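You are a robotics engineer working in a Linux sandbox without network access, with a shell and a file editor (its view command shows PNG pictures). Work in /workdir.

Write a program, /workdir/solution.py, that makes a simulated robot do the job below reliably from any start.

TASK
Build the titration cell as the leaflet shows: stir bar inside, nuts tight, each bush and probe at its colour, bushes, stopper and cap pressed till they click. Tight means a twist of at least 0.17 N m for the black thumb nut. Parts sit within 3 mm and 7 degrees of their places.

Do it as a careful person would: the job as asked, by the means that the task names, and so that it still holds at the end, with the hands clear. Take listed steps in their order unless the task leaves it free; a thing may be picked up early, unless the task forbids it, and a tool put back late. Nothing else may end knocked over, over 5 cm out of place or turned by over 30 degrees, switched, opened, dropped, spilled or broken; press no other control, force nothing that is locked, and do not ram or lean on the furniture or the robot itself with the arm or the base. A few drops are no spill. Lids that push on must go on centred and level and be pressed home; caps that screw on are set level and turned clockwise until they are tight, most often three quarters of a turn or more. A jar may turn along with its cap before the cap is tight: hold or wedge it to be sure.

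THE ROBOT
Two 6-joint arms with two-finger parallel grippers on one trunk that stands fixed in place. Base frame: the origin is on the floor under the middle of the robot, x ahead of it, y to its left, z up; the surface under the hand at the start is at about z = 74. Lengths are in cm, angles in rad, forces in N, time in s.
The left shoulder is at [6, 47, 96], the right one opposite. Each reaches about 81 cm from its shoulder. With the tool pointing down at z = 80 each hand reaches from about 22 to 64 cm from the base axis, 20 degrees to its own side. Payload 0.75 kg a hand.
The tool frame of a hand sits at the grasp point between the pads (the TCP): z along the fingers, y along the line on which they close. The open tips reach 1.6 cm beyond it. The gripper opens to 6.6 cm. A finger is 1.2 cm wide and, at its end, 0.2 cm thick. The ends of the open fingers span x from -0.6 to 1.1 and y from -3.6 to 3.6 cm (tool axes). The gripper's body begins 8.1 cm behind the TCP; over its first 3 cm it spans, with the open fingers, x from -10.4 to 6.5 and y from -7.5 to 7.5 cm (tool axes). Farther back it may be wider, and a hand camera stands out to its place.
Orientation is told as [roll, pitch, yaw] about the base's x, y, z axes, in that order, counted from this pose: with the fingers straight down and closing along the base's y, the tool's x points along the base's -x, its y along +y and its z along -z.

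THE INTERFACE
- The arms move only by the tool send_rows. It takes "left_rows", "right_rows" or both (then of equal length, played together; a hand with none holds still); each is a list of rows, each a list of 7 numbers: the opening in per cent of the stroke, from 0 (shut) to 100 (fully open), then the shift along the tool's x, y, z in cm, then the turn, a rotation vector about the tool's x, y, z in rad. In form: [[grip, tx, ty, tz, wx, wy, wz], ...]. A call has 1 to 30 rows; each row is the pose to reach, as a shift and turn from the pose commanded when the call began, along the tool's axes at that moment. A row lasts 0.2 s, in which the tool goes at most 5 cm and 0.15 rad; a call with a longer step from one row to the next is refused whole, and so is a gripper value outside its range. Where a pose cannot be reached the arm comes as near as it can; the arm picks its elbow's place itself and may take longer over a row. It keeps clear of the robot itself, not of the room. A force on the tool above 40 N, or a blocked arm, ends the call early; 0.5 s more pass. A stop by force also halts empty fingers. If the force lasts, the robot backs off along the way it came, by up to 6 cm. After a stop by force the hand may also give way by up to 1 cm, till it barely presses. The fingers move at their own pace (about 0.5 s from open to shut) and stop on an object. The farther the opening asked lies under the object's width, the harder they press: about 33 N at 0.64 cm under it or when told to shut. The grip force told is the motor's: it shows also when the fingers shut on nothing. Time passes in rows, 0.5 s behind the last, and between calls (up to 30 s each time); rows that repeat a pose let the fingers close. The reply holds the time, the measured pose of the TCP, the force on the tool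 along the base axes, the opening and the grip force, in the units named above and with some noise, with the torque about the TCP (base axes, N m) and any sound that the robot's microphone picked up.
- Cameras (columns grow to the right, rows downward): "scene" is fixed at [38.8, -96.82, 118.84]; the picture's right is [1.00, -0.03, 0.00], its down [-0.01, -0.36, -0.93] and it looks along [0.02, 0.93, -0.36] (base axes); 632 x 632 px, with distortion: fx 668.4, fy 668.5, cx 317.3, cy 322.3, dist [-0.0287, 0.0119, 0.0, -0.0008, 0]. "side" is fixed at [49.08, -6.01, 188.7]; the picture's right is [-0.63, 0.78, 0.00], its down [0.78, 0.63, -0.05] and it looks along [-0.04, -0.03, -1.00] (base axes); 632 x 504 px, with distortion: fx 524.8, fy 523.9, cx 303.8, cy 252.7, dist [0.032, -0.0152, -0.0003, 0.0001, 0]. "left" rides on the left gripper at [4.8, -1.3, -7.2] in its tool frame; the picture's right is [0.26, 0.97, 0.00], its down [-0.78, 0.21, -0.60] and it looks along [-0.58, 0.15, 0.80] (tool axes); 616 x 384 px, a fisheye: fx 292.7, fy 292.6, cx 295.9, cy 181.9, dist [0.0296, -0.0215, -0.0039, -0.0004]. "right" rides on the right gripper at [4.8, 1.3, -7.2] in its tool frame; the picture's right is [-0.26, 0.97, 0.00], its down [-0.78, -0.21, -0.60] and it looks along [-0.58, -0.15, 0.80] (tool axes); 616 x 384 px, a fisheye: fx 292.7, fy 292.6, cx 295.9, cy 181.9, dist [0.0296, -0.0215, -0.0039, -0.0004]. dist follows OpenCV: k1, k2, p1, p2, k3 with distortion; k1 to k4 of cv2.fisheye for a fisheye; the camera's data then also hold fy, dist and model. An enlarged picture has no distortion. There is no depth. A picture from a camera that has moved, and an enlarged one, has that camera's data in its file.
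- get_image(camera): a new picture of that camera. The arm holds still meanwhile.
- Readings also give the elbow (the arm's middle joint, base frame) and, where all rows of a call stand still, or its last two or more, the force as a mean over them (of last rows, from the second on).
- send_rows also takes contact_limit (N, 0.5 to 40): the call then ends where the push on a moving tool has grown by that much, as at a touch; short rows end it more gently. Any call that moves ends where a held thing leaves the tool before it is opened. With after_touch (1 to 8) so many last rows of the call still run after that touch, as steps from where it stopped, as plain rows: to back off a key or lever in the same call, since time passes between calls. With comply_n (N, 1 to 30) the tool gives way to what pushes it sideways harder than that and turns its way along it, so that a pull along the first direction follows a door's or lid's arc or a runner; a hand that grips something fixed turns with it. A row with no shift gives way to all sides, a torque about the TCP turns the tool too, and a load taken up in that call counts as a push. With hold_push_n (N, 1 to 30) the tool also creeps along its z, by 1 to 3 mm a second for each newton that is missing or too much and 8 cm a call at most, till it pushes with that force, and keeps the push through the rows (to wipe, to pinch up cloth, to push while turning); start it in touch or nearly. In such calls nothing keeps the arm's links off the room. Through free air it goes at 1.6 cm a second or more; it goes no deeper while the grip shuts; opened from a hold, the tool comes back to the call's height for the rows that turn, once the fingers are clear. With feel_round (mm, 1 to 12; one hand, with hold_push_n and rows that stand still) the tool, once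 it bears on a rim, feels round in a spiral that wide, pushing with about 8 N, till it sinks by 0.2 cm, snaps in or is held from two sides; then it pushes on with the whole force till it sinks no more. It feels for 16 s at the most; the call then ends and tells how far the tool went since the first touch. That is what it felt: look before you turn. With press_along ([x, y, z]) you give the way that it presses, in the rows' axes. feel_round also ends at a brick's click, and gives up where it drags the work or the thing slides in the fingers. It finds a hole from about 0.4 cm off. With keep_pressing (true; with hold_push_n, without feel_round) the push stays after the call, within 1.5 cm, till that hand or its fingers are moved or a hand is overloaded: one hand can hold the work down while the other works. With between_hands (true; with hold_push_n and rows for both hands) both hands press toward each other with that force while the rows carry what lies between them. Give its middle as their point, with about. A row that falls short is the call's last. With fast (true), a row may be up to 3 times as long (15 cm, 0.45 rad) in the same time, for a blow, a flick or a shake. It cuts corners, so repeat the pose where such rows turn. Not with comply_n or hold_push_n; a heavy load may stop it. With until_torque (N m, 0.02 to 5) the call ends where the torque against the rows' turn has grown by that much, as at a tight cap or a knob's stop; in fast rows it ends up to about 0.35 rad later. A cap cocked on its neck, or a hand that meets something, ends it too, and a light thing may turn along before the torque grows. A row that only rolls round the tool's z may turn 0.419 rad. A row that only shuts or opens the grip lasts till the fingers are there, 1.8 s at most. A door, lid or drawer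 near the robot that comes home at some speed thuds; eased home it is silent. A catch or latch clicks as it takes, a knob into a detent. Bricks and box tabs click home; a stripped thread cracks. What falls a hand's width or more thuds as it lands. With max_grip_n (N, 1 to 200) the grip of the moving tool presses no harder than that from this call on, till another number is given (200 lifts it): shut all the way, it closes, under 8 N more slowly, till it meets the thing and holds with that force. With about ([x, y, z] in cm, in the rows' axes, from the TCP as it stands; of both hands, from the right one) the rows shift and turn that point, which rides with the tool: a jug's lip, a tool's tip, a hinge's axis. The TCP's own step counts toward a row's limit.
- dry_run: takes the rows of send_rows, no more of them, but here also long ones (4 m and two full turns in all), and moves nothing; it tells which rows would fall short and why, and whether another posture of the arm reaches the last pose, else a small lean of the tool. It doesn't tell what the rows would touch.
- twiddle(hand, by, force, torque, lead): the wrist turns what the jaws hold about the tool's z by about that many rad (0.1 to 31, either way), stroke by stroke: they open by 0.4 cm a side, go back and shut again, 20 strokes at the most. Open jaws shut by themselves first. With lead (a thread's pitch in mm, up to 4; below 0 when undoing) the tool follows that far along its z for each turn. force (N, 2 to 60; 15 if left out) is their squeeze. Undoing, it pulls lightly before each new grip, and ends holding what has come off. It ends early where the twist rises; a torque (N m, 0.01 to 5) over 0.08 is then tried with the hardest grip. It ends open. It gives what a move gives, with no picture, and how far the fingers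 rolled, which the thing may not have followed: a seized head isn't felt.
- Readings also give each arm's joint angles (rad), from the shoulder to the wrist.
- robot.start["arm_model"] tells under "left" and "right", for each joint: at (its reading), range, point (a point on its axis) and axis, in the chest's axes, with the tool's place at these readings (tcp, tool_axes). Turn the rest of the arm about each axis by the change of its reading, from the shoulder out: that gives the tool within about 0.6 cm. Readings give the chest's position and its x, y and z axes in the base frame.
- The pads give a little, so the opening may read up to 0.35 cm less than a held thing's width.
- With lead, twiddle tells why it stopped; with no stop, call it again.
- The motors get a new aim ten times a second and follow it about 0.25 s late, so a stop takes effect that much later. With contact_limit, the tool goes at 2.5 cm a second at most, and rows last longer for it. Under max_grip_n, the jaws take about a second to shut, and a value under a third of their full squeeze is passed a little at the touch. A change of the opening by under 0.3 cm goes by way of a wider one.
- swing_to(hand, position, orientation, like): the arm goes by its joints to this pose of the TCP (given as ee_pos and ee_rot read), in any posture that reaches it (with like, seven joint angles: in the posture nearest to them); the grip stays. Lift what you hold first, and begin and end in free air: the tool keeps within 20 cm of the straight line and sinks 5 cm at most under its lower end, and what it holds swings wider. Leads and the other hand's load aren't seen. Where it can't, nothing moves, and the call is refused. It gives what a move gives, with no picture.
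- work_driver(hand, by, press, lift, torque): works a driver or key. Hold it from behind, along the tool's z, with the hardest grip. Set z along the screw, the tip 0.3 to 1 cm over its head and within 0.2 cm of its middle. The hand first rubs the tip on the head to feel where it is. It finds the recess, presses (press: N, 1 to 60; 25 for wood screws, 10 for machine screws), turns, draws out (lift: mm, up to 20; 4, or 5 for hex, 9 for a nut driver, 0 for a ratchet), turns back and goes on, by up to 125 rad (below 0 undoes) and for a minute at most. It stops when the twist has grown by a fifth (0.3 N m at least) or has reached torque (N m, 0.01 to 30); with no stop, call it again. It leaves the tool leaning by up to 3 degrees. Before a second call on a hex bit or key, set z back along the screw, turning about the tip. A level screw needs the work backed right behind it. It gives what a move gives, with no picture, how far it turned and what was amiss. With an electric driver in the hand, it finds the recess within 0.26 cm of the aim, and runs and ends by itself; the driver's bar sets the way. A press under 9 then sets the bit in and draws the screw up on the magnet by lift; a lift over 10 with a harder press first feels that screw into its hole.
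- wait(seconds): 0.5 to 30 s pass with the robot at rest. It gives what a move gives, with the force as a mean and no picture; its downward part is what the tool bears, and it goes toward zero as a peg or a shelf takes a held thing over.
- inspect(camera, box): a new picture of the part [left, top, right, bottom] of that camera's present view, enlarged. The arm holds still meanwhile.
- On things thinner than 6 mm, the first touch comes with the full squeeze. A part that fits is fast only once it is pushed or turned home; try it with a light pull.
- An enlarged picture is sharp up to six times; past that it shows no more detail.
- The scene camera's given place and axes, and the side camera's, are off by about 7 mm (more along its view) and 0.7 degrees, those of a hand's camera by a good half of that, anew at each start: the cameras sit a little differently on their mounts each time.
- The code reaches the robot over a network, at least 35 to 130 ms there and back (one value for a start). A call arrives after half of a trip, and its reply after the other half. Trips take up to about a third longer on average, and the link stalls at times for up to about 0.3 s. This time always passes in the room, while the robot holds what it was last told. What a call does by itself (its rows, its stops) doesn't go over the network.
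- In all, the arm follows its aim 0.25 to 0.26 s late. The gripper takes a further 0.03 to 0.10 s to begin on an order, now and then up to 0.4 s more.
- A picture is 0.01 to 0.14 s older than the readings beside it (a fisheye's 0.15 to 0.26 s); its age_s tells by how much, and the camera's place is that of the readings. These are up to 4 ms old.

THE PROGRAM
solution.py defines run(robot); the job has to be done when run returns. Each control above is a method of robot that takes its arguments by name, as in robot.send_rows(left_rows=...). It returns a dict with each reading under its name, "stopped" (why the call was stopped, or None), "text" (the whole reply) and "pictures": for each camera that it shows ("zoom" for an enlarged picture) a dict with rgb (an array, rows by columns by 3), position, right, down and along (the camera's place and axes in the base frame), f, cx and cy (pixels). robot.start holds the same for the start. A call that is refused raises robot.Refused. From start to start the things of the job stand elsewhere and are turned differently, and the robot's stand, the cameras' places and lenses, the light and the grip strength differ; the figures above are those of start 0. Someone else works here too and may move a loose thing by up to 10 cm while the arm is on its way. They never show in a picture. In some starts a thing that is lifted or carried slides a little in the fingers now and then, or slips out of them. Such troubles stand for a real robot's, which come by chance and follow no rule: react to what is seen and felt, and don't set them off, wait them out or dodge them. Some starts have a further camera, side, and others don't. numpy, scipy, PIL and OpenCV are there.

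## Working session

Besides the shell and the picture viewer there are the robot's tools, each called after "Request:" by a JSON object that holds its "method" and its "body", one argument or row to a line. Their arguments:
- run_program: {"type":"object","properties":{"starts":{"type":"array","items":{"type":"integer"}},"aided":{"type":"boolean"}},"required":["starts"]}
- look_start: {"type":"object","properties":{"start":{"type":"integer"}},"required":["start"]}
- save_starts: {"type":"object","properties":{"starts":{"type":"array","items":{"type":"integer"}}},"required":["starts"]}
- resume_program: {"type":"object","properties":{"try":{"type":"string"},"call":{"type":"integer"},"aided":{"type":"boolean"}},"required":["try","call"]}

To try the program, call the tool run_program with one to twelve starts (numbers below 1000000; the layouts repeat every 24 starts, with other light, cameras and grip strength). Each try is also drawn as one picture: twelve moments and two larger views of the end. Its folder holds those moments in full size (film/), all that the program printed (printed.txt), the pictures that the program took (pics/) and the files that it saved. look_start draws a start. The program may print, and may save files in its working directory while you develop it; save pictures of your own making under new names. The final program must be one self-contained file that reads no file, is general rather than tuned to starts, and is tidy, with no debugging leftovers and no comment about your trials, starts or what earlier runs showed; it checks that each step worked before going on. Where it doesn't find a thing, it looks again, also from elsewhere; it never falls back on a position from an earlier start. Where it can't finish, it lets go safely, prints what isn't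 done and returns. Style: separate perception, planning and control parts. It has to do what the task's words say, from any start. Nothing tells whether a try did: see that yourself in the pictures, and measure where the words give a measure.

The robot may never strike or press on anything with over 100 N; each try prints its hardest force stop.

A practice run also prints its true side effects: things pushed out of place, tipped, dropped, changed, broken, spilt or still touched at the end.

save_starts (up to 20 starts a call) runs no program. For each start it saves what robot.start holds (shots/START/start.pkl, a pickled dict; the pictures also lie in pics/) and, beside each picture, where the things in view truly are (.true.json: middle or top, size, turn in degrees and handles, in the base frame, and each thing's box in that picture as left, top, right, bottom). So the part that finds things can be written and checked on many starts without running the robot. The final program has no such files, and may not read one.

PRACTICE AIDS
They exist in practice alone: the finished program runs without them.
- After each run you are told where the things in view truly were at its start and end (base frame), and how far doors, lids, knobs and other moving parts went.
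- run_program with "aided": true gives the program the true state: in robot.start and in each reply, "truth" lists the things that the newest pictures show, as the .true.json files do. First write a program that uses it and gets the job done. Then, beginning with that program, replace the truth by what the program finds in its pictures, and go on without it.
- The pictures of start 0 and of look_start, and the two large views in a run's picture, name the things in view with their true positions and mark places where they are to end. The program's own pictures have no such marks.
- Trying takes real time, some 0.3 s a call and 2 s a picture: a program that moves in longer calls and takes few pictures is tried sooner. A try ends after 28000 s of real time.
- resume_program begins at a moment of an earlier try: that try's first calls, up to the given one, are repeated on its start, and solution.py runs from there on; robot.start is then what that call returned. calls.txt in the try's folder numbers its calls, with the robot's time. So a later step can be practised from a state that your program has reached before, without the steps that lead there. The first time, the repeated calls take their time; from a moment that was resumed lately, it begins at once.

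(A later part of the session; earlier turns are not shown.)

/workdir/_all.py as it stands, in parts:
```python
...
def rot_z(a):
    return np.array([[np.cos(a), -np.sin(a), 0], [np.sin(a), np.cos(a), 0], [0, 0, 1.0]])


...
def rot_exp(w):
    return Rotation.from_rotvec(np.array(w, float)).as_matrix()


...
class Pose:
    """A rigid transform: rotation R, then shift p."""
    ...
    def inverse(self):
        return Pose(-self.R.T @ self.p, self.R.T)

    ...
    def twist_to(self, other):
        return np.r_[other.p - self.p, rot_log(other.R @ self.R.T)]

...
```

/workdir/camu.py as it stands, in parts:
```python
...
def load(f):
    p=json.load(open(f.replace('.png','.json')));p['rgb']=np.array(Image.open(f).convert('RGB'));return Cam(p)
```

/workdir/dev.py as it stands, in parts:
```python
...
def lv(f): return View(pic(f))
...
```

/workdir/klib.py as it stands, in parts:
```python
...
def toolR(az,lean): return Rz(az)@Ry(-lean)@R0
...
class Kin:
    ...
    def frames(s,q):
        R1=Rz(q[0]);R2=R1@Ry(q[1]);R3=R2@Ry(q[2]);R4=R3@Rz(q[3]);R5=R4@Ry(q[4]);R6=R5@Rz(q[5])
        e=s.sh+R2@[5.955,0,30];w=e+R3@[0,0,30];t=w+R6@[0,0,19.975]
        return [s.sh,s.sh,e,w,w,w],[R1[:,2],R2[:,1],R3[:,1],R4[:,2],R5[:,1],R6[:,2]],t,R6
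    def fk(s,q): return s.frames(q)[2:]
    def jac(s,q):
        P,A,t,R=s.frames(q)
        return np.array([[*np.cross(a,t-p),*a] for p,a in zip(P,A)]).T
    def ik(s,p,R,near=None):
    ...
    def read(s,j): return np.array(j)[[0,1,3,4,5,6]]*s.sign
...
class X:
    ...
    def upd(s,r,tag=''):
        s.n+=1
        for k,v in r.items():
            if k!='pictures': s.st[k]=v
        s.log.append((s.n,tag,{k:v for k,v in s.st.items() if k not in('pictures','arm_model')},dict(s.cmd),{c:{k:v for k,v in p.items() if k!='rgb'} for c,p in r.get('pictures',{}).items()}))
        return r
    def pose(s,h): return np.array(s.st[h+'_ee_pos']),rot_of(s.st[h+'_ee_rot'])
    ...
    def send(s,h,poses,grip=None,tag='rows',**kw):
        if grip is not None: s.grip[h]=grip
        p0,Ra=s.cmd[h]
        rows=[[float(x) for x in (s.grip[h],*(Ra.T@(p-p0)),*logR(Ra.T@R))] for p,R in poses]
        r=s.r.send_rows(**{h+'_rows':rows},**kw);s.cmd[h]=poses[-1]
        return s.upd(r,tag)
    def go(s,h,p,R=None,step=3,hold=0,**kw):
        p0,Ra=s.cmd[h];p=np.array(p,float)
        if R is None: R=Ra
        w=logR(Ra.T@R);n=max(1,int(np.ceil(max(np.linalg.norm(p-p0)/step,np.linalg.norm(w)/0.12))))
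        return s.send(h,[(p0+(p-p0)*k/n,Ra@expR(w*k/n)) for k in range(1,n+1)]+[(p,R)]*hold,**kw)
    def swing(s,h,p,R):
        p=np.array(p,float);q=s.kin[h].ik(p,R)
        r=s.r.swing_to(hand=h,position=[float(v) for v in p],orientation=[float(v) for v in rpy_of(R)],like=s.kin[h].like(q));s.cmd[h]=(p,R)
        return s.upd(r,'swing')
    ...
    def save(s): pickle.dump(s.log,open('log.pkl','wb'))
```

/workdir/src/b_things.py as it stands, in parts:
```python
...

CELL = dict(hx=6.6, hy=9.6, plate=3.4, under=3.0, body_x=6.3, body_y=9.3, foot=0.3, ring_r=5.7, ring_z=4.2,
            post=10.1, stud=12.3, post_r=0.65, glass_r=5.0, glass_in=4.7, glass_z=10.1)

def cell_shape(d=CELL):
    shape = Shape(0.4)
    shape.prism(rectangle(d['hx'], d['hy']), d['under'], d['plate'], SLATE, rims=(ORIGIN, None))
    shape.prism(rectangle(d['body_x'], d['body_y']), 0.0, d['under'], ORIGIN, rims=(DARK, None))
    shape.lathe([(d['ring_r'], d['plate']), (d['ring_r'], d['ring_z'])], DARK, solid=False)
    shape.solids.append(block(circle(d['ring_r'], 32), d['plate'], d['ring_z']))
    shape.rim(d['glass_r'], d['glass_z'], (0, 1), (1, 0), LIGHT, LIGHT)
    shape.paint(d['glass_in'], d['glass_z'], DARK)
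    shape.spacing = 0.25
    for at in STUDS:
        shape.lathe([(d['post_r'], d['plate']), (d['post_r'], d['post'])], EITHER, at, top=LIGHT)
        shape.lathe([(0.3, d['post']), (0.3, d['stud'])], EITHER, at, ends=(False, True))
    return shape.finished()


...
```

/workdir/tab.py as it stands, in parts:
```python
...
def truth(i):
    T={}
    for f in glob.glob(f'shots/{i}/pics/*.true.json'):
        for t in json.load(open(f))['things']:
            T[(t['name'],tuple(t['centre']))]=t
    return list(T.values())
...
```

View /workdir/v/a.png

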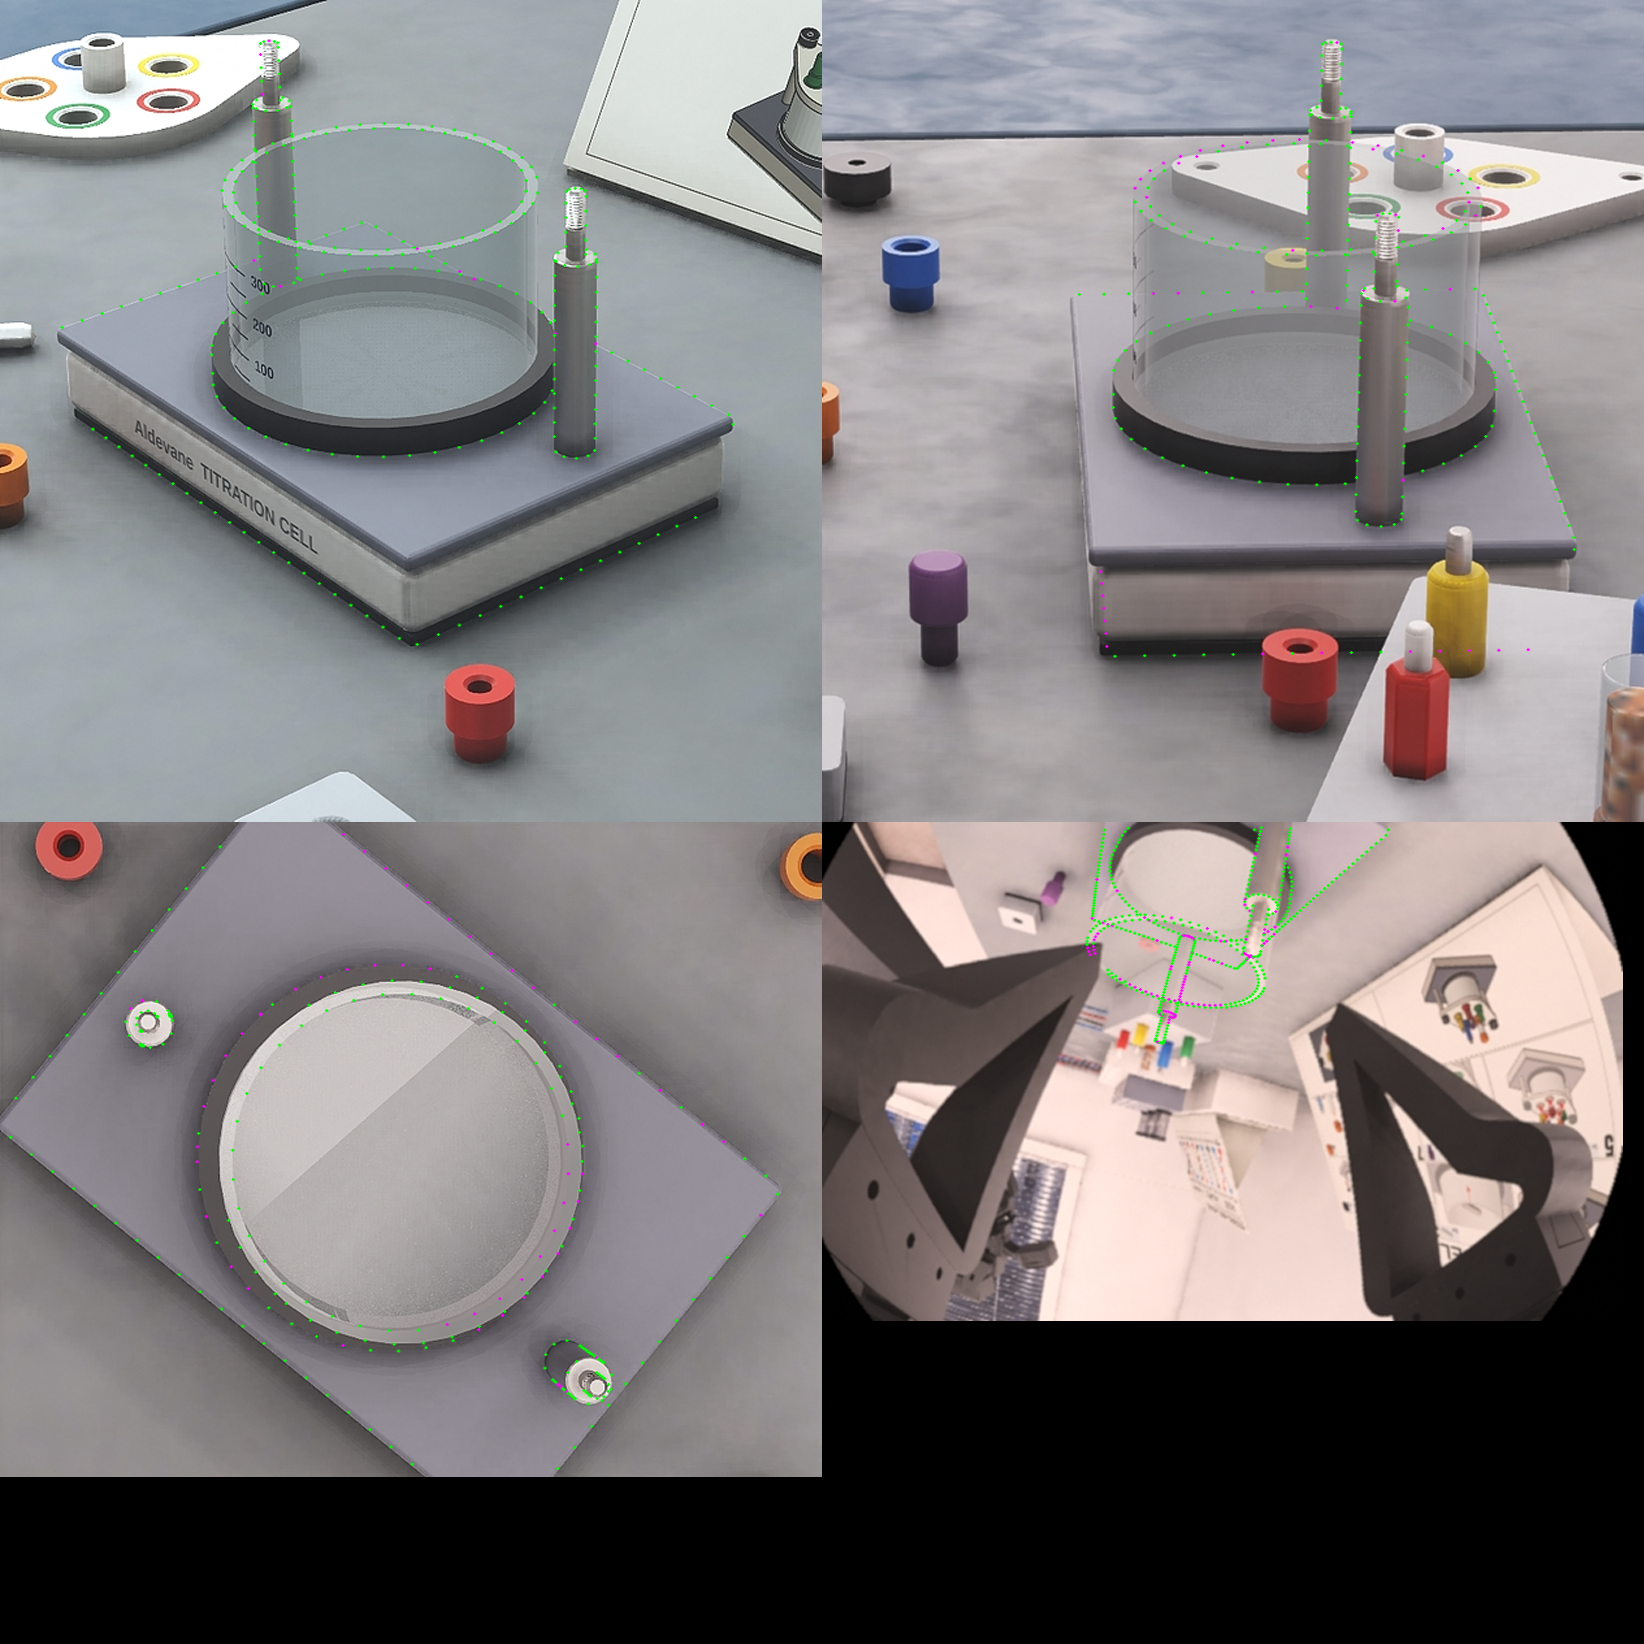

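```bash
cd /workdir; python - <<'EOF'
s=open('src/b_things.py').read()
a=s.index("CELL = dict");b=s.index("def cell_shape")
s=s[:a]+"""CELL = dict(hx=6.52, hy=9.53, plate=3.4, under=3.0, body_x=6.15, body_y=9.12, ring_r=5.6, ring_z=4.42,
            post=10.0, stud=12.15, post_r=0.635, glass_r=5.0, glass_in=4.63, glass_z=10.03)


"""+s[b:]
open('src/b_things.py','w').write(s)
EOF
export OMP_NUM_THREADS=1 OPENBLAS_NUM_THREADS=1; python -c "import dev"; ( (python t4.py 0; python t4.py 1) & (sleep 2; python t4.py 2; python t4.py 5); wait ) | cut -c1-250
cat > t6.py <<'EOF'
from dev import *
import klib
from scipy.optimize import least_squares
R0=np.diag([-1.,1,-1])
def toolpose(s,h): return Pose(s[h+'_ee_pos'],Rotation.from_euler('xyz',s[h+'_ee_rot']).as_matrix()@R0)
def grav(K,q):
    P,A,t,R=K.frames(q);e,w=P[2],P[3]
    ms=[(0.8,(P[1]+e)/2,2),(0.6,(e+w)/2,4),(0.9,w+R[:,2]*6.5+R[:,0]*-0.5,6)]
    return np.array([sum(np.cross(c-P[j],[0,0,-9.81*m])@A[j] for m,c,n in ms if j<n)/100 for j in range(6)])
for st in (0,1,2,5):
    rec=[r for r in pickle.load(open(f't4_{st}.pkl','rb')) if r['sup'][0]>0.66];S=pickle.load(open(f'shots/{st}/start.pkl','rb'))
    K={h:klib.Kin(S,h) for h in('left','right')}
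    for r in rec:
        h=r['h'];r['T']=toolpose(r['s'],h);r['q']=K[h].ik(r['T'].p,r['T'].R,K[h].read(r['s'][h+'_joint angles']))
        r['mount']=r['T'].inverse()@lv(r['f']).told;r['g']=grav(K[h],r['q'])
        r['J']=K[h].jac(r['q']);r['qc']=K[h].ik(*r['cmd'][h],r['q'])
    def pred(x,r):
        o=0 if r['h']=='left' else 18;p=x[o:o+18]
        q=r['q']+p[:6]+p[12:18]*r['g']
        cam=Pose(*K[r['h']].fk(q))@r['mount']@Pose(p[6:9],rot_exp(p[9:12]))
        b=Pose(r['bp'],r['bR']);m=x[36:40] if r['body']=='*cell' else x[40:44]
        b2=Pose(b.p+m[:3],rot_z(m[3])@b.R)
        return cam,b2@b.inverse()@Pose(r['p'],r['R'])
    pri=np.r_[np.tile(np.r_[[0.06]*6,[0.4]*3,[0.008]*3,[0.01]*6],2),2,2,0.5,0.1,0.04,0.04,0.01,0.005]
    def res(x):
        out=[x/pri]
        for r in rec:
            cam,me=pred(x,r);J=r['J'].copy();J[:3]+=np.cross(J[3:].T,cam.p-r['T'].p).T
            C=r['C']*4+J@np.diag([0.002,0.002,0.003,0.006,0.006,0.006])**2@J.T
            r['e']=cam.twist_to(me);r['dq']=np.linalg.solve(J,r['e'])
            out.append(np.linalg.solve(np.linalg.cholesky(C),r['e'])*(1 if r['tag']=='view' else 0.3))
        return np.concatenate(out)
    x=least_squares(res,np.zeros(44),x_scale=pri,loss='soft_l1').x;res(x)
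    print('start',st,'cell',x[36:39],np.degrees(x[39]).round(1),'lid',x[40:44])
    for h,o in (('left',0),('right',18)):
        print(h,'off mrad',(x[o:o+6]*1e3).round(0),'mount',x[o+6:o+9],(x[o+9:o+12]*1e3).round(0),'comp',(x[o+12:o+18]*1e3).round(1))
        for tag in ('view','fine'):
            E=np.array([r['e'] for r in rec if r['h']==h and r['tag']==tag]);D=np.array([r['dq'] for r in rec if r['h']==h and r['tag']==tag])
            print('   ',tag,'sd',E.std(0)[:3],np.degrees(E.std(0)[3:]),'dq sd',(D.std(0)*1e3).round(1))
        if st==0:
          for r in rec:
            if r['h']==h: print('      ',r['tag'],(r['dq']*1e3).round(0),'cmd-q',((r['qc']-r['q'])*1e3).round(0),'g',r['g'][3:].round(2))
EOF
python t6.py
```

```text
2 [0.97, 0.98, 0.98, 0.98, 0.97, 0.98, 0.98, 0.98, 0.86, 0.87, 0.84, 0.82, 0.85, 0.76, 0.81, 0.8, 0.87, 0.87, 0.89, 0.87, 0.9, 0.88, 0.86, 0.88, 0.89, 0.84, 0.86, 0.86, 0.82, 0.84, 0.89, 0.72, 0.88, 0.77, 0.77, 0.88, 0.8, 0.88, 0.89, 0.91, 0.88, 0.88
0 [0.96, 0.97, 0.98, 0.97, 0.99, 0.94, 0.97, 0.98, 0.85, 0.69, 0.83, 0.87, 0.85, 0.88, 0.84, 0.78, 0.87, 0.88, 0.88, 0.88, 0.9, 0.88, 0.88, 0.92, 0.9, 0.9, 0.88, 0.87, 0.88, 0.93, 0.82, 0.84, 0.9, 0.9, 0.83, 0.92, 0.87, 0.94, 0.93, 0.91, 0.94, 0.86, 
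5 [0.96, 0.98, 0.98, 0.98, 0.97, 0.97, 0.98, 0.97, 0.77, 0.82, 0.81, 0.81, 0.75, 0.89, 0.7, 0.77, 0.91, 0.88, 0.87, 0.88, 0.88, 0.87, 0.87, 0.86, 0.88, 0.86, 0.89, 0.86, 0.87, 0.91, 0.91, 0.9, 0.89, 0.82, 0.86, 0.88, 0.8, 0.9, 0.82, 0.78, 0.84, 0.89,
1 [0.94, 0.98, 0.95, 0.98, 0.96, 0.95, 0.95, 0.96, 0.35, 0.66, 0.87, 0.82, 0.81, 0.81, 0.73, 0.82, 0.83, 0.81, 0.82, 0.8, 0.81, 0.83, 0.83, 0.84, 0.82, 0.82, 0.81, 0.84, 0.83, 0.78, 0.84, 0.69, 0.93, 0.73, 0.68, 0.81, 0.88, 0.94, 0.91, 0.87, 0.81, 0.
start 0 cell [ 0.76  0.27 -0.14] -0.3 lid [0.   0.01 0.   0.  ]
left off mrad [ 10.  -2.   1. -27.  -5. -21.] mount [-0.22  0.17 -0.1 ] [-8. -5. -3.] comp [-0.  -0.  -0.7 -0.6 -0.8 -0. ]
    view sd [0.04 0.03 0.04] [0.1  0.12 0.1 ] dq sd [1.4 1.4 3.2 2.9 3.2 3.5]
    fine sd [0.01 0.02 0.02] [0.03 0.05 0.02] dq sd [0.4 0.4 0.9 1.6 0.9 1.3]
       view [-2. -1.  3.  5. -3. -3.] cmd-q [ -2. -10.   1.  -2.  -6.  -1.] g [ 0.05  0.12 -0.  ]
       view [-2. -1.  1.  3. -2. -1.] cmd-q [  2. -13.  -4.  -4.  -0.   2.] g [ 0.15  0.13 -0.  ]
       view [-1.  1. -2.  3.  1. -3.] cmd-q [ -2.  -7. -12.   3.   2.  -8.] g [-0.    0.05 -0.  ]
       view [-1. -0. -1.  3.  2. -1.] cmd-q [  0. -27.  -2.   4.  -3.  -8.] g [ 0.11  0.17 -0.  ]
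       view [ 1.  0.  1.  0. -0. -0.] cmd-q [  1.  -5. -17.  -2.   6.   1.] g [-0.05  0.09  0.  ]
       view [-3. -1.  1.  6. -1. -5.] cmd-q [  0. -36.   3.  -1.  -6.   6.] g [ 0.08  0.08 -0.  ]
       view [-1. -0.  1.  2. -1. -2.] cmd-q [ -1. -32.  -2.  -1.   1.  -1.] g [-0.03  0.12  0.  ]
       view [-0. -1. -0. -3. -0.  1.] cmd-q [ -1. -28.  -2.  -4.  -3.   4.] g [-0.09  0.19  0.  ]
       view [ 1.  4. -9. -1.  8. -4.] cmd-q [  1.  -3. -23.  -2.   8.  -1.] g [-0.1   0.09  0.  ]
       view [  1.  -0.  -2.   6.   4. -11.] cmd-q [ -0. -29.  -2.  -4.   0.   0.] g [ 0.19 -0.03 -0.  ]
       view [-1. -2.  5.  2. -6. -1.] cmd-q [ -2. -10. -12.   2.  -3.  -5.] g [ 0.11  0.13 -0.  ]
       view [-0.  0. -1.  1. -1.  0.] cmd-q [  1. -11.  -9.   1.  -3.  -4.] g [-0.01  0.16  0.  ]
       view [-0. -2.  4. -0. -4.  1.] cmd-q [  1. -40.  -0.  -7.  -4.   2.] g [ 0.13  0.14 -0.  ]
       view [ 3.  1. -3. -4.  3.  4.] cmd-q [ -1. -37. -15.   3.   3.  -3.] g [-0.02  0.15  0.  ]
       view [ 1.  1.  0. -4. -0.  4.] cmd-q [  0. -37.   0.  -3.  -6.   2.] g [ 0.23  0.16 -0.  ]
       view [ 1.  2. -2. -0.  2.  0.] cmd-q [ -2. -35.  -2.  -5.   7.   3.] g [ 0.29  0.06 -0.  ]
       fine [ 0. -1.  1. -7.  0.  3.] cmd-q [  1.  -5. -20.   3.  -3.  -2.] g [ 0.    0.35 -0.  ]
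       fine [ 1.  0.  0. -5. -2.  4.] cmd-q [ -1.  -7. -15.   8.  -0.  -7.] g [0.   0.35 0.  ]
       fine [ 1. -1.  1. -6. -1.  4.] cmd-q [ -0. -10.  -8.  -1.  -5.   5.] g [ 0.    0.35 -0.  ]
       fine [ 0. -1.  2. -4. -2.  3.] cmd-q [ -2. -16.  -9.   0.  -4.  -0.] g [-0.    0.35  0.  ]
       fine [-0. -0.  1. -3. -1.  1.] cmd-q [ -1. -15. -11.  -1.  -2.   1.] g [-0.    0.36  0.  ]
       fine [ 1. -1.  2. -5. -1.  3.] cmd-q [  0. -22. -11.   5. -10.  -4.] g [-0.    0.35  0.  ]
       fine [-0. -1.  1. -2. -2.  1.] cmd-q [  2. -18. -14.   3.  -1.  -5.] g [-0.    0.34  0.  ]
       fine [-0. -1.  2. -3. -2.  2.] cmd-q [ -0. -16. -14.  -0.   2.   0.] g [ 0.    0.35 -0.  ]
       fine [ 1. -0.  2. -5. -3.  4.] cmd-q [ -1. -16. -15.   4.   6.  -4.] g [0.   0.35 0.  ]
       fine [-0. -0.  1. -1. -1. -0.] cmd-q [ -3. -10. -11.  -5.  -1.   6.] g [-0.01  0.34  0.  ]
       fine [-0. -1.  2. -3. -1.  2.] cmd-q [ -2. -16. -10.  -4.   1.  -2.] g [ 0.    0.35 -0.  ]
       fine [-0. -0.  1. -2. -1.  1.] cmd-q [ -2. -15. -11.   7.   4.  -6.] g [0.   0.34 0.  ]
       fine [-0.  0. -1. -2.  1.  1.] cmd-q [  2. -16. -14.  -2.   4.  -3.] g [-0.    0.35 -0.  ]
right off mrad [-30. -15.   5.  76.   1.  43.] mount [-0.15 -0.45 -1.  ] [-5.  4.  4.] comp [-0.   0.6  1.7  0.2 -0.5 -0. ]
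    view sd [0.03 0.03 0.03] [0.05 0.08 0.12] dq sd [1.  1.6 3.3 2.5 3.2 4.2]
    fine sd [0.02 0.01 0.01] [0.04 0.04 0.01] dq sd [0.4 0.5 1.1 1.  1.4 1. ]
       view [ 0. -3.  7.  1. -7. -1.] cmd-q [ -1.  -9. -10.   6.  -7.  -0.] g [-0.07  0.17  0.  ]
       view [ -2.  -1.   2.   7.  -3. -12.] cmd-q [  2. -34.  -4.  -0.   0.  -2.] g [ 0.09  0.29 -0.  ]
       view [-1.  1. -1.  1.  3. -2.] cmd-q [ -4. -32.  -1.   7.   3.  -2.] g [-0.31 -0.01  0.  ]
       view [ 0. -0. -1. -3.  2.  4.] cmd-q [  1. -31.  -4.  -5.  -2.  10.] g [-0.16  0.17  0.  ]
       view [-0. -0.  1.  1. -1. -1.] cmd-q [  3.  -3. -25.  -1.   9.   4.] g [-0.01  0.1   0.  ]
       view [ 0.  0.  0. -2.  0.  4.] cmd-q [  4. -34.   0. -18.  -3.  17.] g [ 0.06  0.35 -0.  ]
       view [ 1. -0.  0. -1. -2. -1.] cmd-q [ -3.  -8. -14.   9.   1.  -6.] g [-0.12  0.22  0.  ]
       view [ 0. -1.  1. -2.  1.  4.] cmd-q [ -1. -32.   0.  -2.  -7.  -1.] g [-0.11  0.26  0.  ]
       view [ 2. -4.  9. -2. -7.  0.] cmd-q [ -3.  -7. -16.  -1.   1.  -5.] g [-0.12  0.11  0.  ]
       view [ 1. -0. -1. -3.  2.  2.] cmd-q [ -3. -39.   2.   4.  -8.  -0.] g [-0.15  0.19  0.  ]
       view [ 0. -1.  0. -1.  1.  5.] cmd-q [  2.  -6. -17.  -8.   5.   5.] g [ 0.17  0.19 -0.  ]
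       view [ 1. -3.  5. -2. -5.  1.] cmd-q [ -1. -18. -15.   0.   1.  -4.] g [-0.02  0.17  0.  ]
       view [ 1.  2. -1. -3.  2.  5.] cmd-q [  3. -32.  -5.  -3.   2.  -0.] g [ 0.17  0.2  -0.  ]
       view [-1.  0.  0.  2. -2. -3.] cmd-q [ -2.  -8. -12.  -2.  -1.   4.] g [ 0.06  0.25 -0.  ]
       view [-0. -0. -1. -3.  2.  4.] cmd-q [ -2. -33.   2.  14.  -7. -12.] g [-0.23  0.07  0.  ]
       view [-0.  2. -5.  0.  3. -0.] cmd-q [  3.  -4. -22.  -3.   9.   3.] g [-0.05  0.16  0.  ]
       fine [-1.  0. -2.  4.  4. -4.] cmd-q [  0. -27.   1.   3.  -7.  -3.] g [ 0.    0.35 -0.  ]
       fine [-1.  0. -1.  3.  0. -3.] cmd-q [  2. -31.  -1.   5.  -1.  -5.] g [ 0.    0.34 -0.  ]
       fine [-0. -1.  1.  4. -1. -4.] cmd-q [  1. -25.  -7.   1.  -3.  -3.] g [ 0.    0.35 -0.  ]
       fine [-0. -0. -1.  3.  0. -3.] cmd-q [  1. -26. -13.  -1.   4.  -1.] g [ 0.01  0.34 -0.  ]
       fine [-0. -1.  1.  3. -1. -4.] cmd-q [ -5. -23.  -5.   0.   6.   9.] g [-0.    0.34  0.  ]
       fine [-2.  0. -1.  6.  0. -7.] cmd-q [ -2. -17.  -2.   2. -12.  -2.] g [-0.    0.35 -0.  ]
       fine [-1. -0. -0.  5.  0. -5.] cmd-q [ -2. -25.  -4.  -5.  -0.   7.] g [-0.    0.35  0.  ]
       fine [-1. -1. -0.  5. -0. -5.] cmd-q [  1. -25.   1.  11. -11.  -7.] g [ 0.    0.35 -0.  ]
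       fine [-1. -1.  1.  5. -1. -5.] cmd-q [  2. -21.  -2.  -1.  -3.  -1.] g [ 0.    0.35 -0.  ]
       fine [-0. -1.  1.  3. -1. -4.] cmd-q [ -1. -23. -15.   1.   6.  -2.] g [ 0.    0.35 -0.  ]
       fine [-1.  0. -1.  4.  0. -5.] cmd-q [  6. -26.  -3.  -1.   1.   8.] g [0.   0.34 0.  ]
       fine [-1.  0. -1.  5.  1. -6.] cmd-q [  2. -30.  -6.  -3.  -5.   6.] g [-0.    0.35  0.  ]
       fine [-1.  0. -0.  5. -0. -5.] cmd-q [  4. -20. -11.  -1.   0.   5.] g [ 0.    0.35 -0.  ]
start 1 cell [ 0.5  -0.01  0.01] 0.0 lid [-0.    0.01 -0.    0.  ]
left off mrad [ -4.   4.  -2.  14.   1. -16.] mount [0.26 0.65 0.08] [-2.  4.  2.] comp [-0.  -0.2 -0.2 -1.7 -0.9  0. ]
    view sd [0.03 0.04 0.01] [0.07 0.07 0.11] dq sd [1.1 1.6 3.2 4.6 2.8 5.7]
    fine sd [0.05 0.06 0.02] [0.07 0.06 0.06] dq sd [1.  1.1 2.5 1.7 1.5 0.8]
right off mrad [-12.  -2.  -6.  40.   0. -48.] mount [0.51 0.2  0.17] [-4. -3. -5.] comp [ 0.   0.1  1.5  0.1 -0.8 -0. ]
    view sd [0.03 0.03 0.02] [0.05 0.07 0.08] dq sd [0.9 1.2 2.4 2.3 2.5 2.8]
    fine sd [0.01 0.02 0.01] [0.06 0.04 0.05] dq sd [0.2 0.7 1.3 1.9 0.9 1.5]
start 2 cell [-0.87  0.28 -0.09] -0.2 lid [ 0.02 -0.01  0.    0.  ]
left off mrad [  2. -15.  16. -18. -17.  15.] mount [ 0.24 -0.4   0.13] [3. 1. 1.] comp [ 0.   0.8 -1.8  2.5 -3.2 -0. ]
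    view sd [0.03 0.05 0.04] [0.08 0.1  0.11] dq sd [0.9 2.9 5.7 2.8 3.6 3.4]
    fine sd [0.01 0.02 0.01] [0.02 0.03 0.02] dq sd [0.2 1.2 2.3 0.6 1.4 0.6]
right off mrad [  8.  13. -10. -21.   1.  18.] mount [ 0.32  0.02 -0.39] [-4.  1.  0.] comp [ 0.  -0.1 -0.6 -0.5 -0.3 -0. ]
    view sd [0.04 0.04 0.03] [0.07 0.05 0.08] dq sd [1.2 1.5 3.1 2.4 2.8 3.1]
    fine sd [0.01 0.01 0.01] [0.03 0.03 0.02] dq sd [0.3 0.5 1.1 1.  1.1 0.9]
start 5 cell [-0.54 -0.41  0.05] -0.1 lid [-0.01  0.04 -0.    0.  ]
left off mrad [  7.  11.  -6.  -9.  40. -74.] mount [0.09 0.04 0.49] [1. 3. 1.] comp [-0.   0.3 -4.6 -4.7  0.4  0. ]
    view sd [0.04 0.05 0.04] [0.07 0.07 0.11] dq sd [1.1 2.2 4.2 1.8 3.2 1.8]
    fine sd [0.02 0.01 0.02] [0.08 0.05 0.03] dq sd [0.4 2.2 4.7 2.  2.9 1.1]
right off mrad [ -9. -23.   1.  36. -27.  53.] mount [ 0.06 -0.15 -0.49] [-3.  3.  3.] comp [-0.   0.5  4.4 -1.7 -0.9 -0. ]
    view sd [0.05 0.04 0.05] [0.06 0.04 0.1 ] dq sd [0.8 2.  4.7 2.8 3.2 3.8]
    fine sd [0.01 0.02 0.01] [0.12 0.03 0.12] dq sd [0.4 1.  2.  3.4 1.3 3. ]
```

```bash
cd /workdir; cat > e1.py <<'EOF'
def run(robot):
    x=X(robot);h='right';K=x.kin[h]
    x.go('left',x.cmd['left'][0]+[0,5,3]);x.swing('left',[30,35,104],toolR(-0.3,0))
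    x.grip[h]=0
    p=np.array([50,-8,100.]);R=toolR(0.72,0.65);q=K.ik(p,R);x.swing(h,p,R)
    s=np.array([6,18,14,10,10,10])*1e-3
    x.upd(robot.wait(seconds=2),'wait')
    for u in list(np.arange(0.25,2.1,0.25))+['w','w']+list(np.arange(1.75,-2.1,-0.25))+['w','w']+[-1,'w','w']:
        if u=='w': x.upd(robot.wait(seconds=2),'wait')
        else: x.send(h,[K.fk(q+s*u)],tag='ramp')
    for k in range(4):
        sg=(-1)**k
        x.send(h,[K.fk(q+s*sg*3)]*2,tag='away')
        x.send(h,[K.fk(q+s*a*(-1)**(i+k//2)) for i,a in enumerate(np.linspace(1.6,0.3,14)) for _ in range(2)]+[K.fk(q)],tag='dither')
    for k in range(4):
        sg=(-1)**k
        x.send(h,[K.fk(q+s*sg*3)]*2,tag='away')
        x.send(h,[K.fk(q+s*sg*a) for a in np.linspace(3,0,2 if k<2 else 12)],tag='back')
    print(robot.dry_run(right_rows=[[0,0,0,50,0,0,0]])['text'])
    # press on the table
    p=np.array([40,-38,80.]);R=toolR(0.25,0.5);x.swing(h,p+[0,0,8],R);x.go(h,p)
    r=x.go(h,p+[0,0,-7],step=0.5,contact_limit=4);print(r['text'])
    print(robot.dry_run(right_rows=[[0,0,0,50,0,0,0]])['text'])
    x.cmd[h]=x.pose(h)
    x.send(h,[x.cmd[h]]*3,tag='still')
    x.go(h,x.cmd[h][0]+[0,0,3],hold=2,tag='up')
    p0=x.pose(h)[0];x.swing(h,p0+[0,0,2],R)
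    z=p0[2]+2
    for k in range(14):
        z-=0.5;x.go(h,[*p0[:2],z],tag='down')
    q=K.ik(*x.cmd[h]);J=K.jac(q);kp=np.array([43,265,227,10.4,37,10.4])
    for F in (2,4,6,8,10,12,14,16,20,16,12,8,4,0):
        dq=J[:3].T@[0,0,-F/100]/kp
        r=x.send(h,[K.fk(q+dq)]*3,tag='press')
        if r['stopped']: print(F,r['text']);break
    x.go(h,x.cmd[h][0]+[0,0,5],tag='up')
    x.save()
EOF
cat klib.py e1.py > solution.py; python - <<'EOF'
import tab
for st in (0,1,2,3,5,6):
    print(st,[(t['name'],t['centre'][:2]) for t in tab.truth(st) if abs(t['centre'][0]-38)<10 and abs(t['centre'][1]+38)<8])
EOF
```

```text
0 []
1 [('green port bush', [46.1, -32.3]), ('orange drying tube cap', [40.2, -33.6])]
2 []
3 [('orange drying tube cap', [40.4, -39.4])]
5 []
6 [('green port bush', [44.4, -37.8]), ('purple stopper', [38.7, -32.9])]
```

Request:
{"method": "run_program", "body": {
  "starts": [0,5],
  "aided": true
}}

```text
start 0: the program crashed; ended at 45 s after 36 calls; force stops 0; side effects: none; picture: runs/007_start0/film.png
truly, at the start (base frame, cm): long stir bar middle [27.4, 15.9, 74.5], turned 41.0 degrees; cell lid middle [54.6, 26.5, 75.5], turned -7.0 degrees; blue electrode middle [53.4, -27.3, 79.8], turned -107.0 degrees; yellow temperature probe middle [49.4, -23.4, 79.4], turned -107.0 degrees; red dosing tip middle [47.9, -28.2, 79.6], turned -107.0 degrees; green gas frit middle [54.9, -22.5, 79.4], turned -107.0 degrees; orange drying tube middle [51.9, -32.1, 81.3], turned -107.0 degrees; black thumb nut middle [34.1, 28.2, 74.7], turned -102.0 degrees; black thumb nut middle [31.6, 21.1, 74.7], turned 143.0 degrees; blue port bush middle [36.2, 17.4, 75.1], turned -122.0 degrees; yellow port bush middle [49.1, 15.7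, 75.1], turned -141.0 degrees; red port bush middle [46.8, -13.2, 75.1], turned 161.0 degrees; green port bush middle [59.0, -39.7, 75.1], turned -51.0 degrees; orange port bush middle [33.2, 4.5, 75.1], turned -75.0 degrees; orange drying tube cap middle [39.1, -24.1, 74.6], turned 71.0 degrees; purple stopper middle [37.3, -9.4, 75.5], turned 72.0 degrees
truly, at the end (base frame, cm): long stir bar middle [27.4, 15.9, 74.5], turned 41.0 degrees; cell lid middle [54.6, 26.5, 75.5], turned -7.0 degrees; blue electrode middle [53.4, -27.3, 79.8], turned -107.0 degrees; yellow temperature probe middle [49.4, -23.4, 79.4], turned -107.0 degrees; red dosing tip middle [47.9, -28.2, 79.6], turned -107.0 degrees; green gas frit middle [54.9, -22.5, 79.4], turned -107.0 degrees; orange drying tube middle [51.9, -32.1, 81.3], turned -107.0 degrees; black thumb nut middle [34.1, 28.2, 74.7], turned -102.0 degrees; black thumb nut middle [31.6, 21.1, 74.7], turned 143.0 degrees; blue port bush middle [36.2, 17.4, 75.1], turned -122.0 degrees; yellow port bush middle [49.1, 15.7, 75.1], turned -141.0 degrees; red port bush middle [46.8, -13.2, 75.1], turned 161.0 degrees; green port bush middle [59.0, -39.7, 75.1], turned -51.0 degrees; orange port bush middle [33.2, 4.5, 75.1], turned -75.0 degrees; orange drying tube cap middle [39.1, -24.1, 74.6], turned 71.0 degrees; purple stopper middle [37.3, -9.4, 75.5], turned 72.0 degrees
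Traceback (most recent call last):
  File "solution.py", line 82, in run
    x.send(h,[K.fk(q+s*sg*3)]*2,tag='away')
    ~~~~~~^^^^^^^^^^^^^^^^^^^^^^^^^^^^^^^^^
  File "solution.py", line 55, in send
    r=s.r.send_rows(**{h+'_rows':rows},**kw);s.cmd[h]=poses[-1]
Refused: row 1 steps farther than a row can; nothing moved

start 5: the program crashed; ended at 42 s after 36 calls; force stops 0; side effects: none; picture: runs/007_start5/film.png
truly, at the start (base frame, cm): long stir bar middle [48.4, 20.7, 74.5], turned -42.0 degrees; cell lid middle [68.1, 23.8, 75.5], turned 7.0 degrees; blue electrode middle [63.1, -26.7, 79.8], turned -65.0 degrees; yellow temperature probe middle [57.5, -26.5, 79.4], turned -65.0 degrees; red dosing tip middle [59.6, -31.1, 79.6], turned -65.0 degrees; green gas frit middle [61.0, -22.2, 79.4], turned -65.0 degrees; orange drying tube middle [65.2, -31.2, 81.3], turned -65.0 degrees; black thumb nut middle [40.3, 23.4, 74.7], turned -102.0 degrees; black thumb nut middle [38.2, 12.8, 74.7], turned -110.0 degrees; blue port bush middle [47.7, 26.0, 75.1], turned -63.0 degrees; yellow port bush middle [55.2, 18.4, 75.1], turned -30.0 degrees; red port bush middle [50.2, -13.8, 75.1], turned -111.0 degrees; green port bush middle [49.4, -36.7, 75.1], turned 104.0 degrees; orange port bush middle [42.2, -1.7, 75.1], turned 16.0 degrees; orange drying tube cap middle [37.2, -18.9, 74.6], turned 158.0 degrees; purple stopper middle [45.9, -6.0, 75.5], turned -53.0 degrees
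truly, at the end (base frame, cm): long stir bar middle [48.4, 20.7, 74.5], turned -42.0 degrees; cell lid middle [68.1, 23.8, 75.5], turned 7.0 degrees; blue electrode middle [63.1, -26.7, 79.8], turned -65.0 degrees; yellow temperature probe middle [57.5, -26.5, 79.4], turned -65.0 degrees; red dosing tip middle [59.6, -31.1, 79.6], turned -65.0 degrees; green gas frit middle [61.0, -22.2, 79.4], turned -65.0 degrees; orange drying tube middle [65.2, -31.2, 81.3], turned -65.0 degrees; black thumb nut middle [40.3, 23.4, 74.7], turned -102.0 degrees; black thumb nut middle [38.2, 12.8, 74.7], turned -110.0 degrees; blue port bush middle [47.7, 26.0, 75.1], turned -63.0 degrees; yellow port bush middle [55.2, 18.4, 75.1], turned -30.0 degrees; red port bush middle [50.2, -13.8, 75.1], turned -111.0 degrees; green port bush middle [49.4, -36.7, 75.1], turned 104.0 degrees; orange port bush middle [42.2, -1.7, 75.1], turned 16.0 degrees; orange drying tube cap middle [37.2, -18.9, 74.6], turned 158.0 degrees; purple stopper middle [45.9, -6.0, 75.5], turned -53.0 degrees
Traceback (most recent call last):
  File "solution.py", line 82, in run
    x.send(h,[K.fk(q+s*sg*3)]*2,tag='away')
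    ~~~~~~^^^^^^^^^^^^^^^^^^^^^^^^^^^^^^^^^
  File "solution.py", line 55, in send
    r=s.r.send_rows(**{h+'_rows':rows},**kw);s.cmd[h]=poses[-1]
Refused: row 1 steps farther than a row can; nothing moved
```

```bash
cd /workdir; python - <<'EOF'
s=open('e1.py').read()
s=s.replace("def run(robot):\n    x=X(robot);","def run(robot):\n    x=X(robot)\n    try: go(robot,x)\n    finally: x.save()\ndef go(robot,x):\n    ")
s=s.replace("tag='away')","tag='away',fast=True)").replace("tag='dither')","tag='dither',fast=True)").replace("tag='back')","tag='back',fast=True)")
open('e1.py','w').write(s)
EOF
cat klib.py e1.py > solution.py
```

```text
(no output)
```

Request:
{"method": "run_program", "body": {
  "starts": [0],
  "aided": true
}}

```text
start 0: the program ran to its end; ended at 129 s after 88 calls; force stops 2, the hardest at 47 N; side effects: none; picture: runs/008_start0/film.png
truly, at the start (base frame, cm): long stir bar middle [27.4, 15.9, 74.5], turned 41.0 degrees; cell lid middle [54.6, 26.5, 75.5], turned -7.0 degrees; blue electrode middle [53.4, -27.3, 79.8], turned -107.0 degrees; yellow temperature probe middle [49.4, -23.4, 79.4], turned -107.0 degrees; red dosing tip middle [47.9, -28.2, 79.6], turned -107.0 degrees; green gas frit middle [54.9, -22.5, 79.4], turned -107.0 degrees; orange drying tube middle [51.9, -32.1, 81.3], turned -107.0 degrees; black thumb nut middle [34.1, 28.2, 74.7], turned -102.0 degrees; black thumb nut middle [31.6, 21.1, 74.7], turned 143.0 degrees; blue port bush middle [36.2, 17.4, 75.1], turned -122.0 degrees; yellow port bush middle [49.1, 15.7, 75.1], turned -141.0 degrees; red port bush middle [46.8, -13.2, 75.1], turned 161.0 degrees; green port bush middle [59.0, -39.7, 75.1], turned -51.0 degrees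; orange port bush middle [33.2, 4.5, 75.1], turned -75.0 degrees; orange drying tube cap middle [39.1, -24.1, 74.6], turned 71.0 degrees; purple stopper middle [37.3, -9.4, 75.5], turned 72.0 degrees
truly, at the end (base frame, cm): long stir bar middle [27.4, 15.9, 74.5], turned 41.0 degrees; cell lid middle [54.6, 26.5, 75.5], turned -7.0 degrees; blue electrode middle [53.4, -27.3, 79.8], turned -107.0 degrees; yellow temperature probe middle [49.4, -23.4, 79.4], turned -107.0 degrees; red dosing tip middle [47.9, -28.2, 79.6], turned -107.0 degrees; green gas frit middle [54.9, -22.5, 79.4], turned -107.0 degrees; orange drying tube middle [51.9, -32.1, 81.3], turned -107.0 degrees; black thumb nut middle [34.1, 28.2, 74.7], turned -102.0 degrees; black thumb nut middle [31.6, 21.1, 74.7], turned 143.0 degrees; blue port bush middle [36.2, 17.4, 75.1], turned -122.0 degrees; yellow port bush middle [49.1, 15.7, 75.1], turned -141.0 degrees; red port bush middle [46.8, -13.2, 75.1], turned 161.0 degrees; green port bush middle [59.0, -39.7, 75.1], turned -51.0 degrees; orange port bush middle [33.2, 4.5, 75.1], turned -75.0 degrees; orange drying tube cap middle [39.1, -24.1, 74.6], turned 71.0 degrees; purple stopper middle [37.3, -9.4, 75.5], turned 72.0 degrees
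right hand would fall short: row 1 (row 1: joint 2 at its end (1 is at the shoulder); short by 28.1 cm and 0.0 rad; no clear posture reaches the last pose from here)
time: 92.9
left_ee_pos: [29.89, 35.07, 103.6]
left_ee_rot: [0.005, 0.014, -0.296]
left_ft_force: [0.5, 0.2, 0.5]
left_wrist_torque: [0.01, 0.02, 0.01]
left_gripper_width: 6.61
left_gripper_force: 0.0
left_joint angles: [0.464, -0.29, 0.0, 1.957, -0.002, 1.491, 0.168]
left_elbow: [3.31, 48.22, 126.43]
right_ee_pos: [39.64, -37.88, 75.81]
right_ee_rot: [0.002, -0.484, 0.248]
right_ft_force: [0.1, 0.5, -6.1]
right_wrist_torque: [0.03, -0.3, 0.09]
right_gripper_width: 0.0
right_gripper_force: 23.4
right_joint angles: [0.269, 0.36, 0.0, 2.463, 0.044, -0.164, -0.026]
right_elbow: [21.52, -42.65, 122.16]
right joints allow a turn about the tool's z of: [3.142, -2.967]
chest position: [-0.0, -0.01, 96.0]
chest axes: [[1.0, 0.0, 0.0], [0.0, 1.0, 0.0], [0.0, 0.0, 1.0]]
stopped in row 10 (right hand): the force on the tool changed by as much as was asked; the commanded pose now lies on the row's line, as far along as the tool got
right hand would fall short: row 1 (row 1: joint 2 at its end (1 is at the shoulder); short by 25.0 cm and 0.0 rad; no clear posture reaches the last pose from here)
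```

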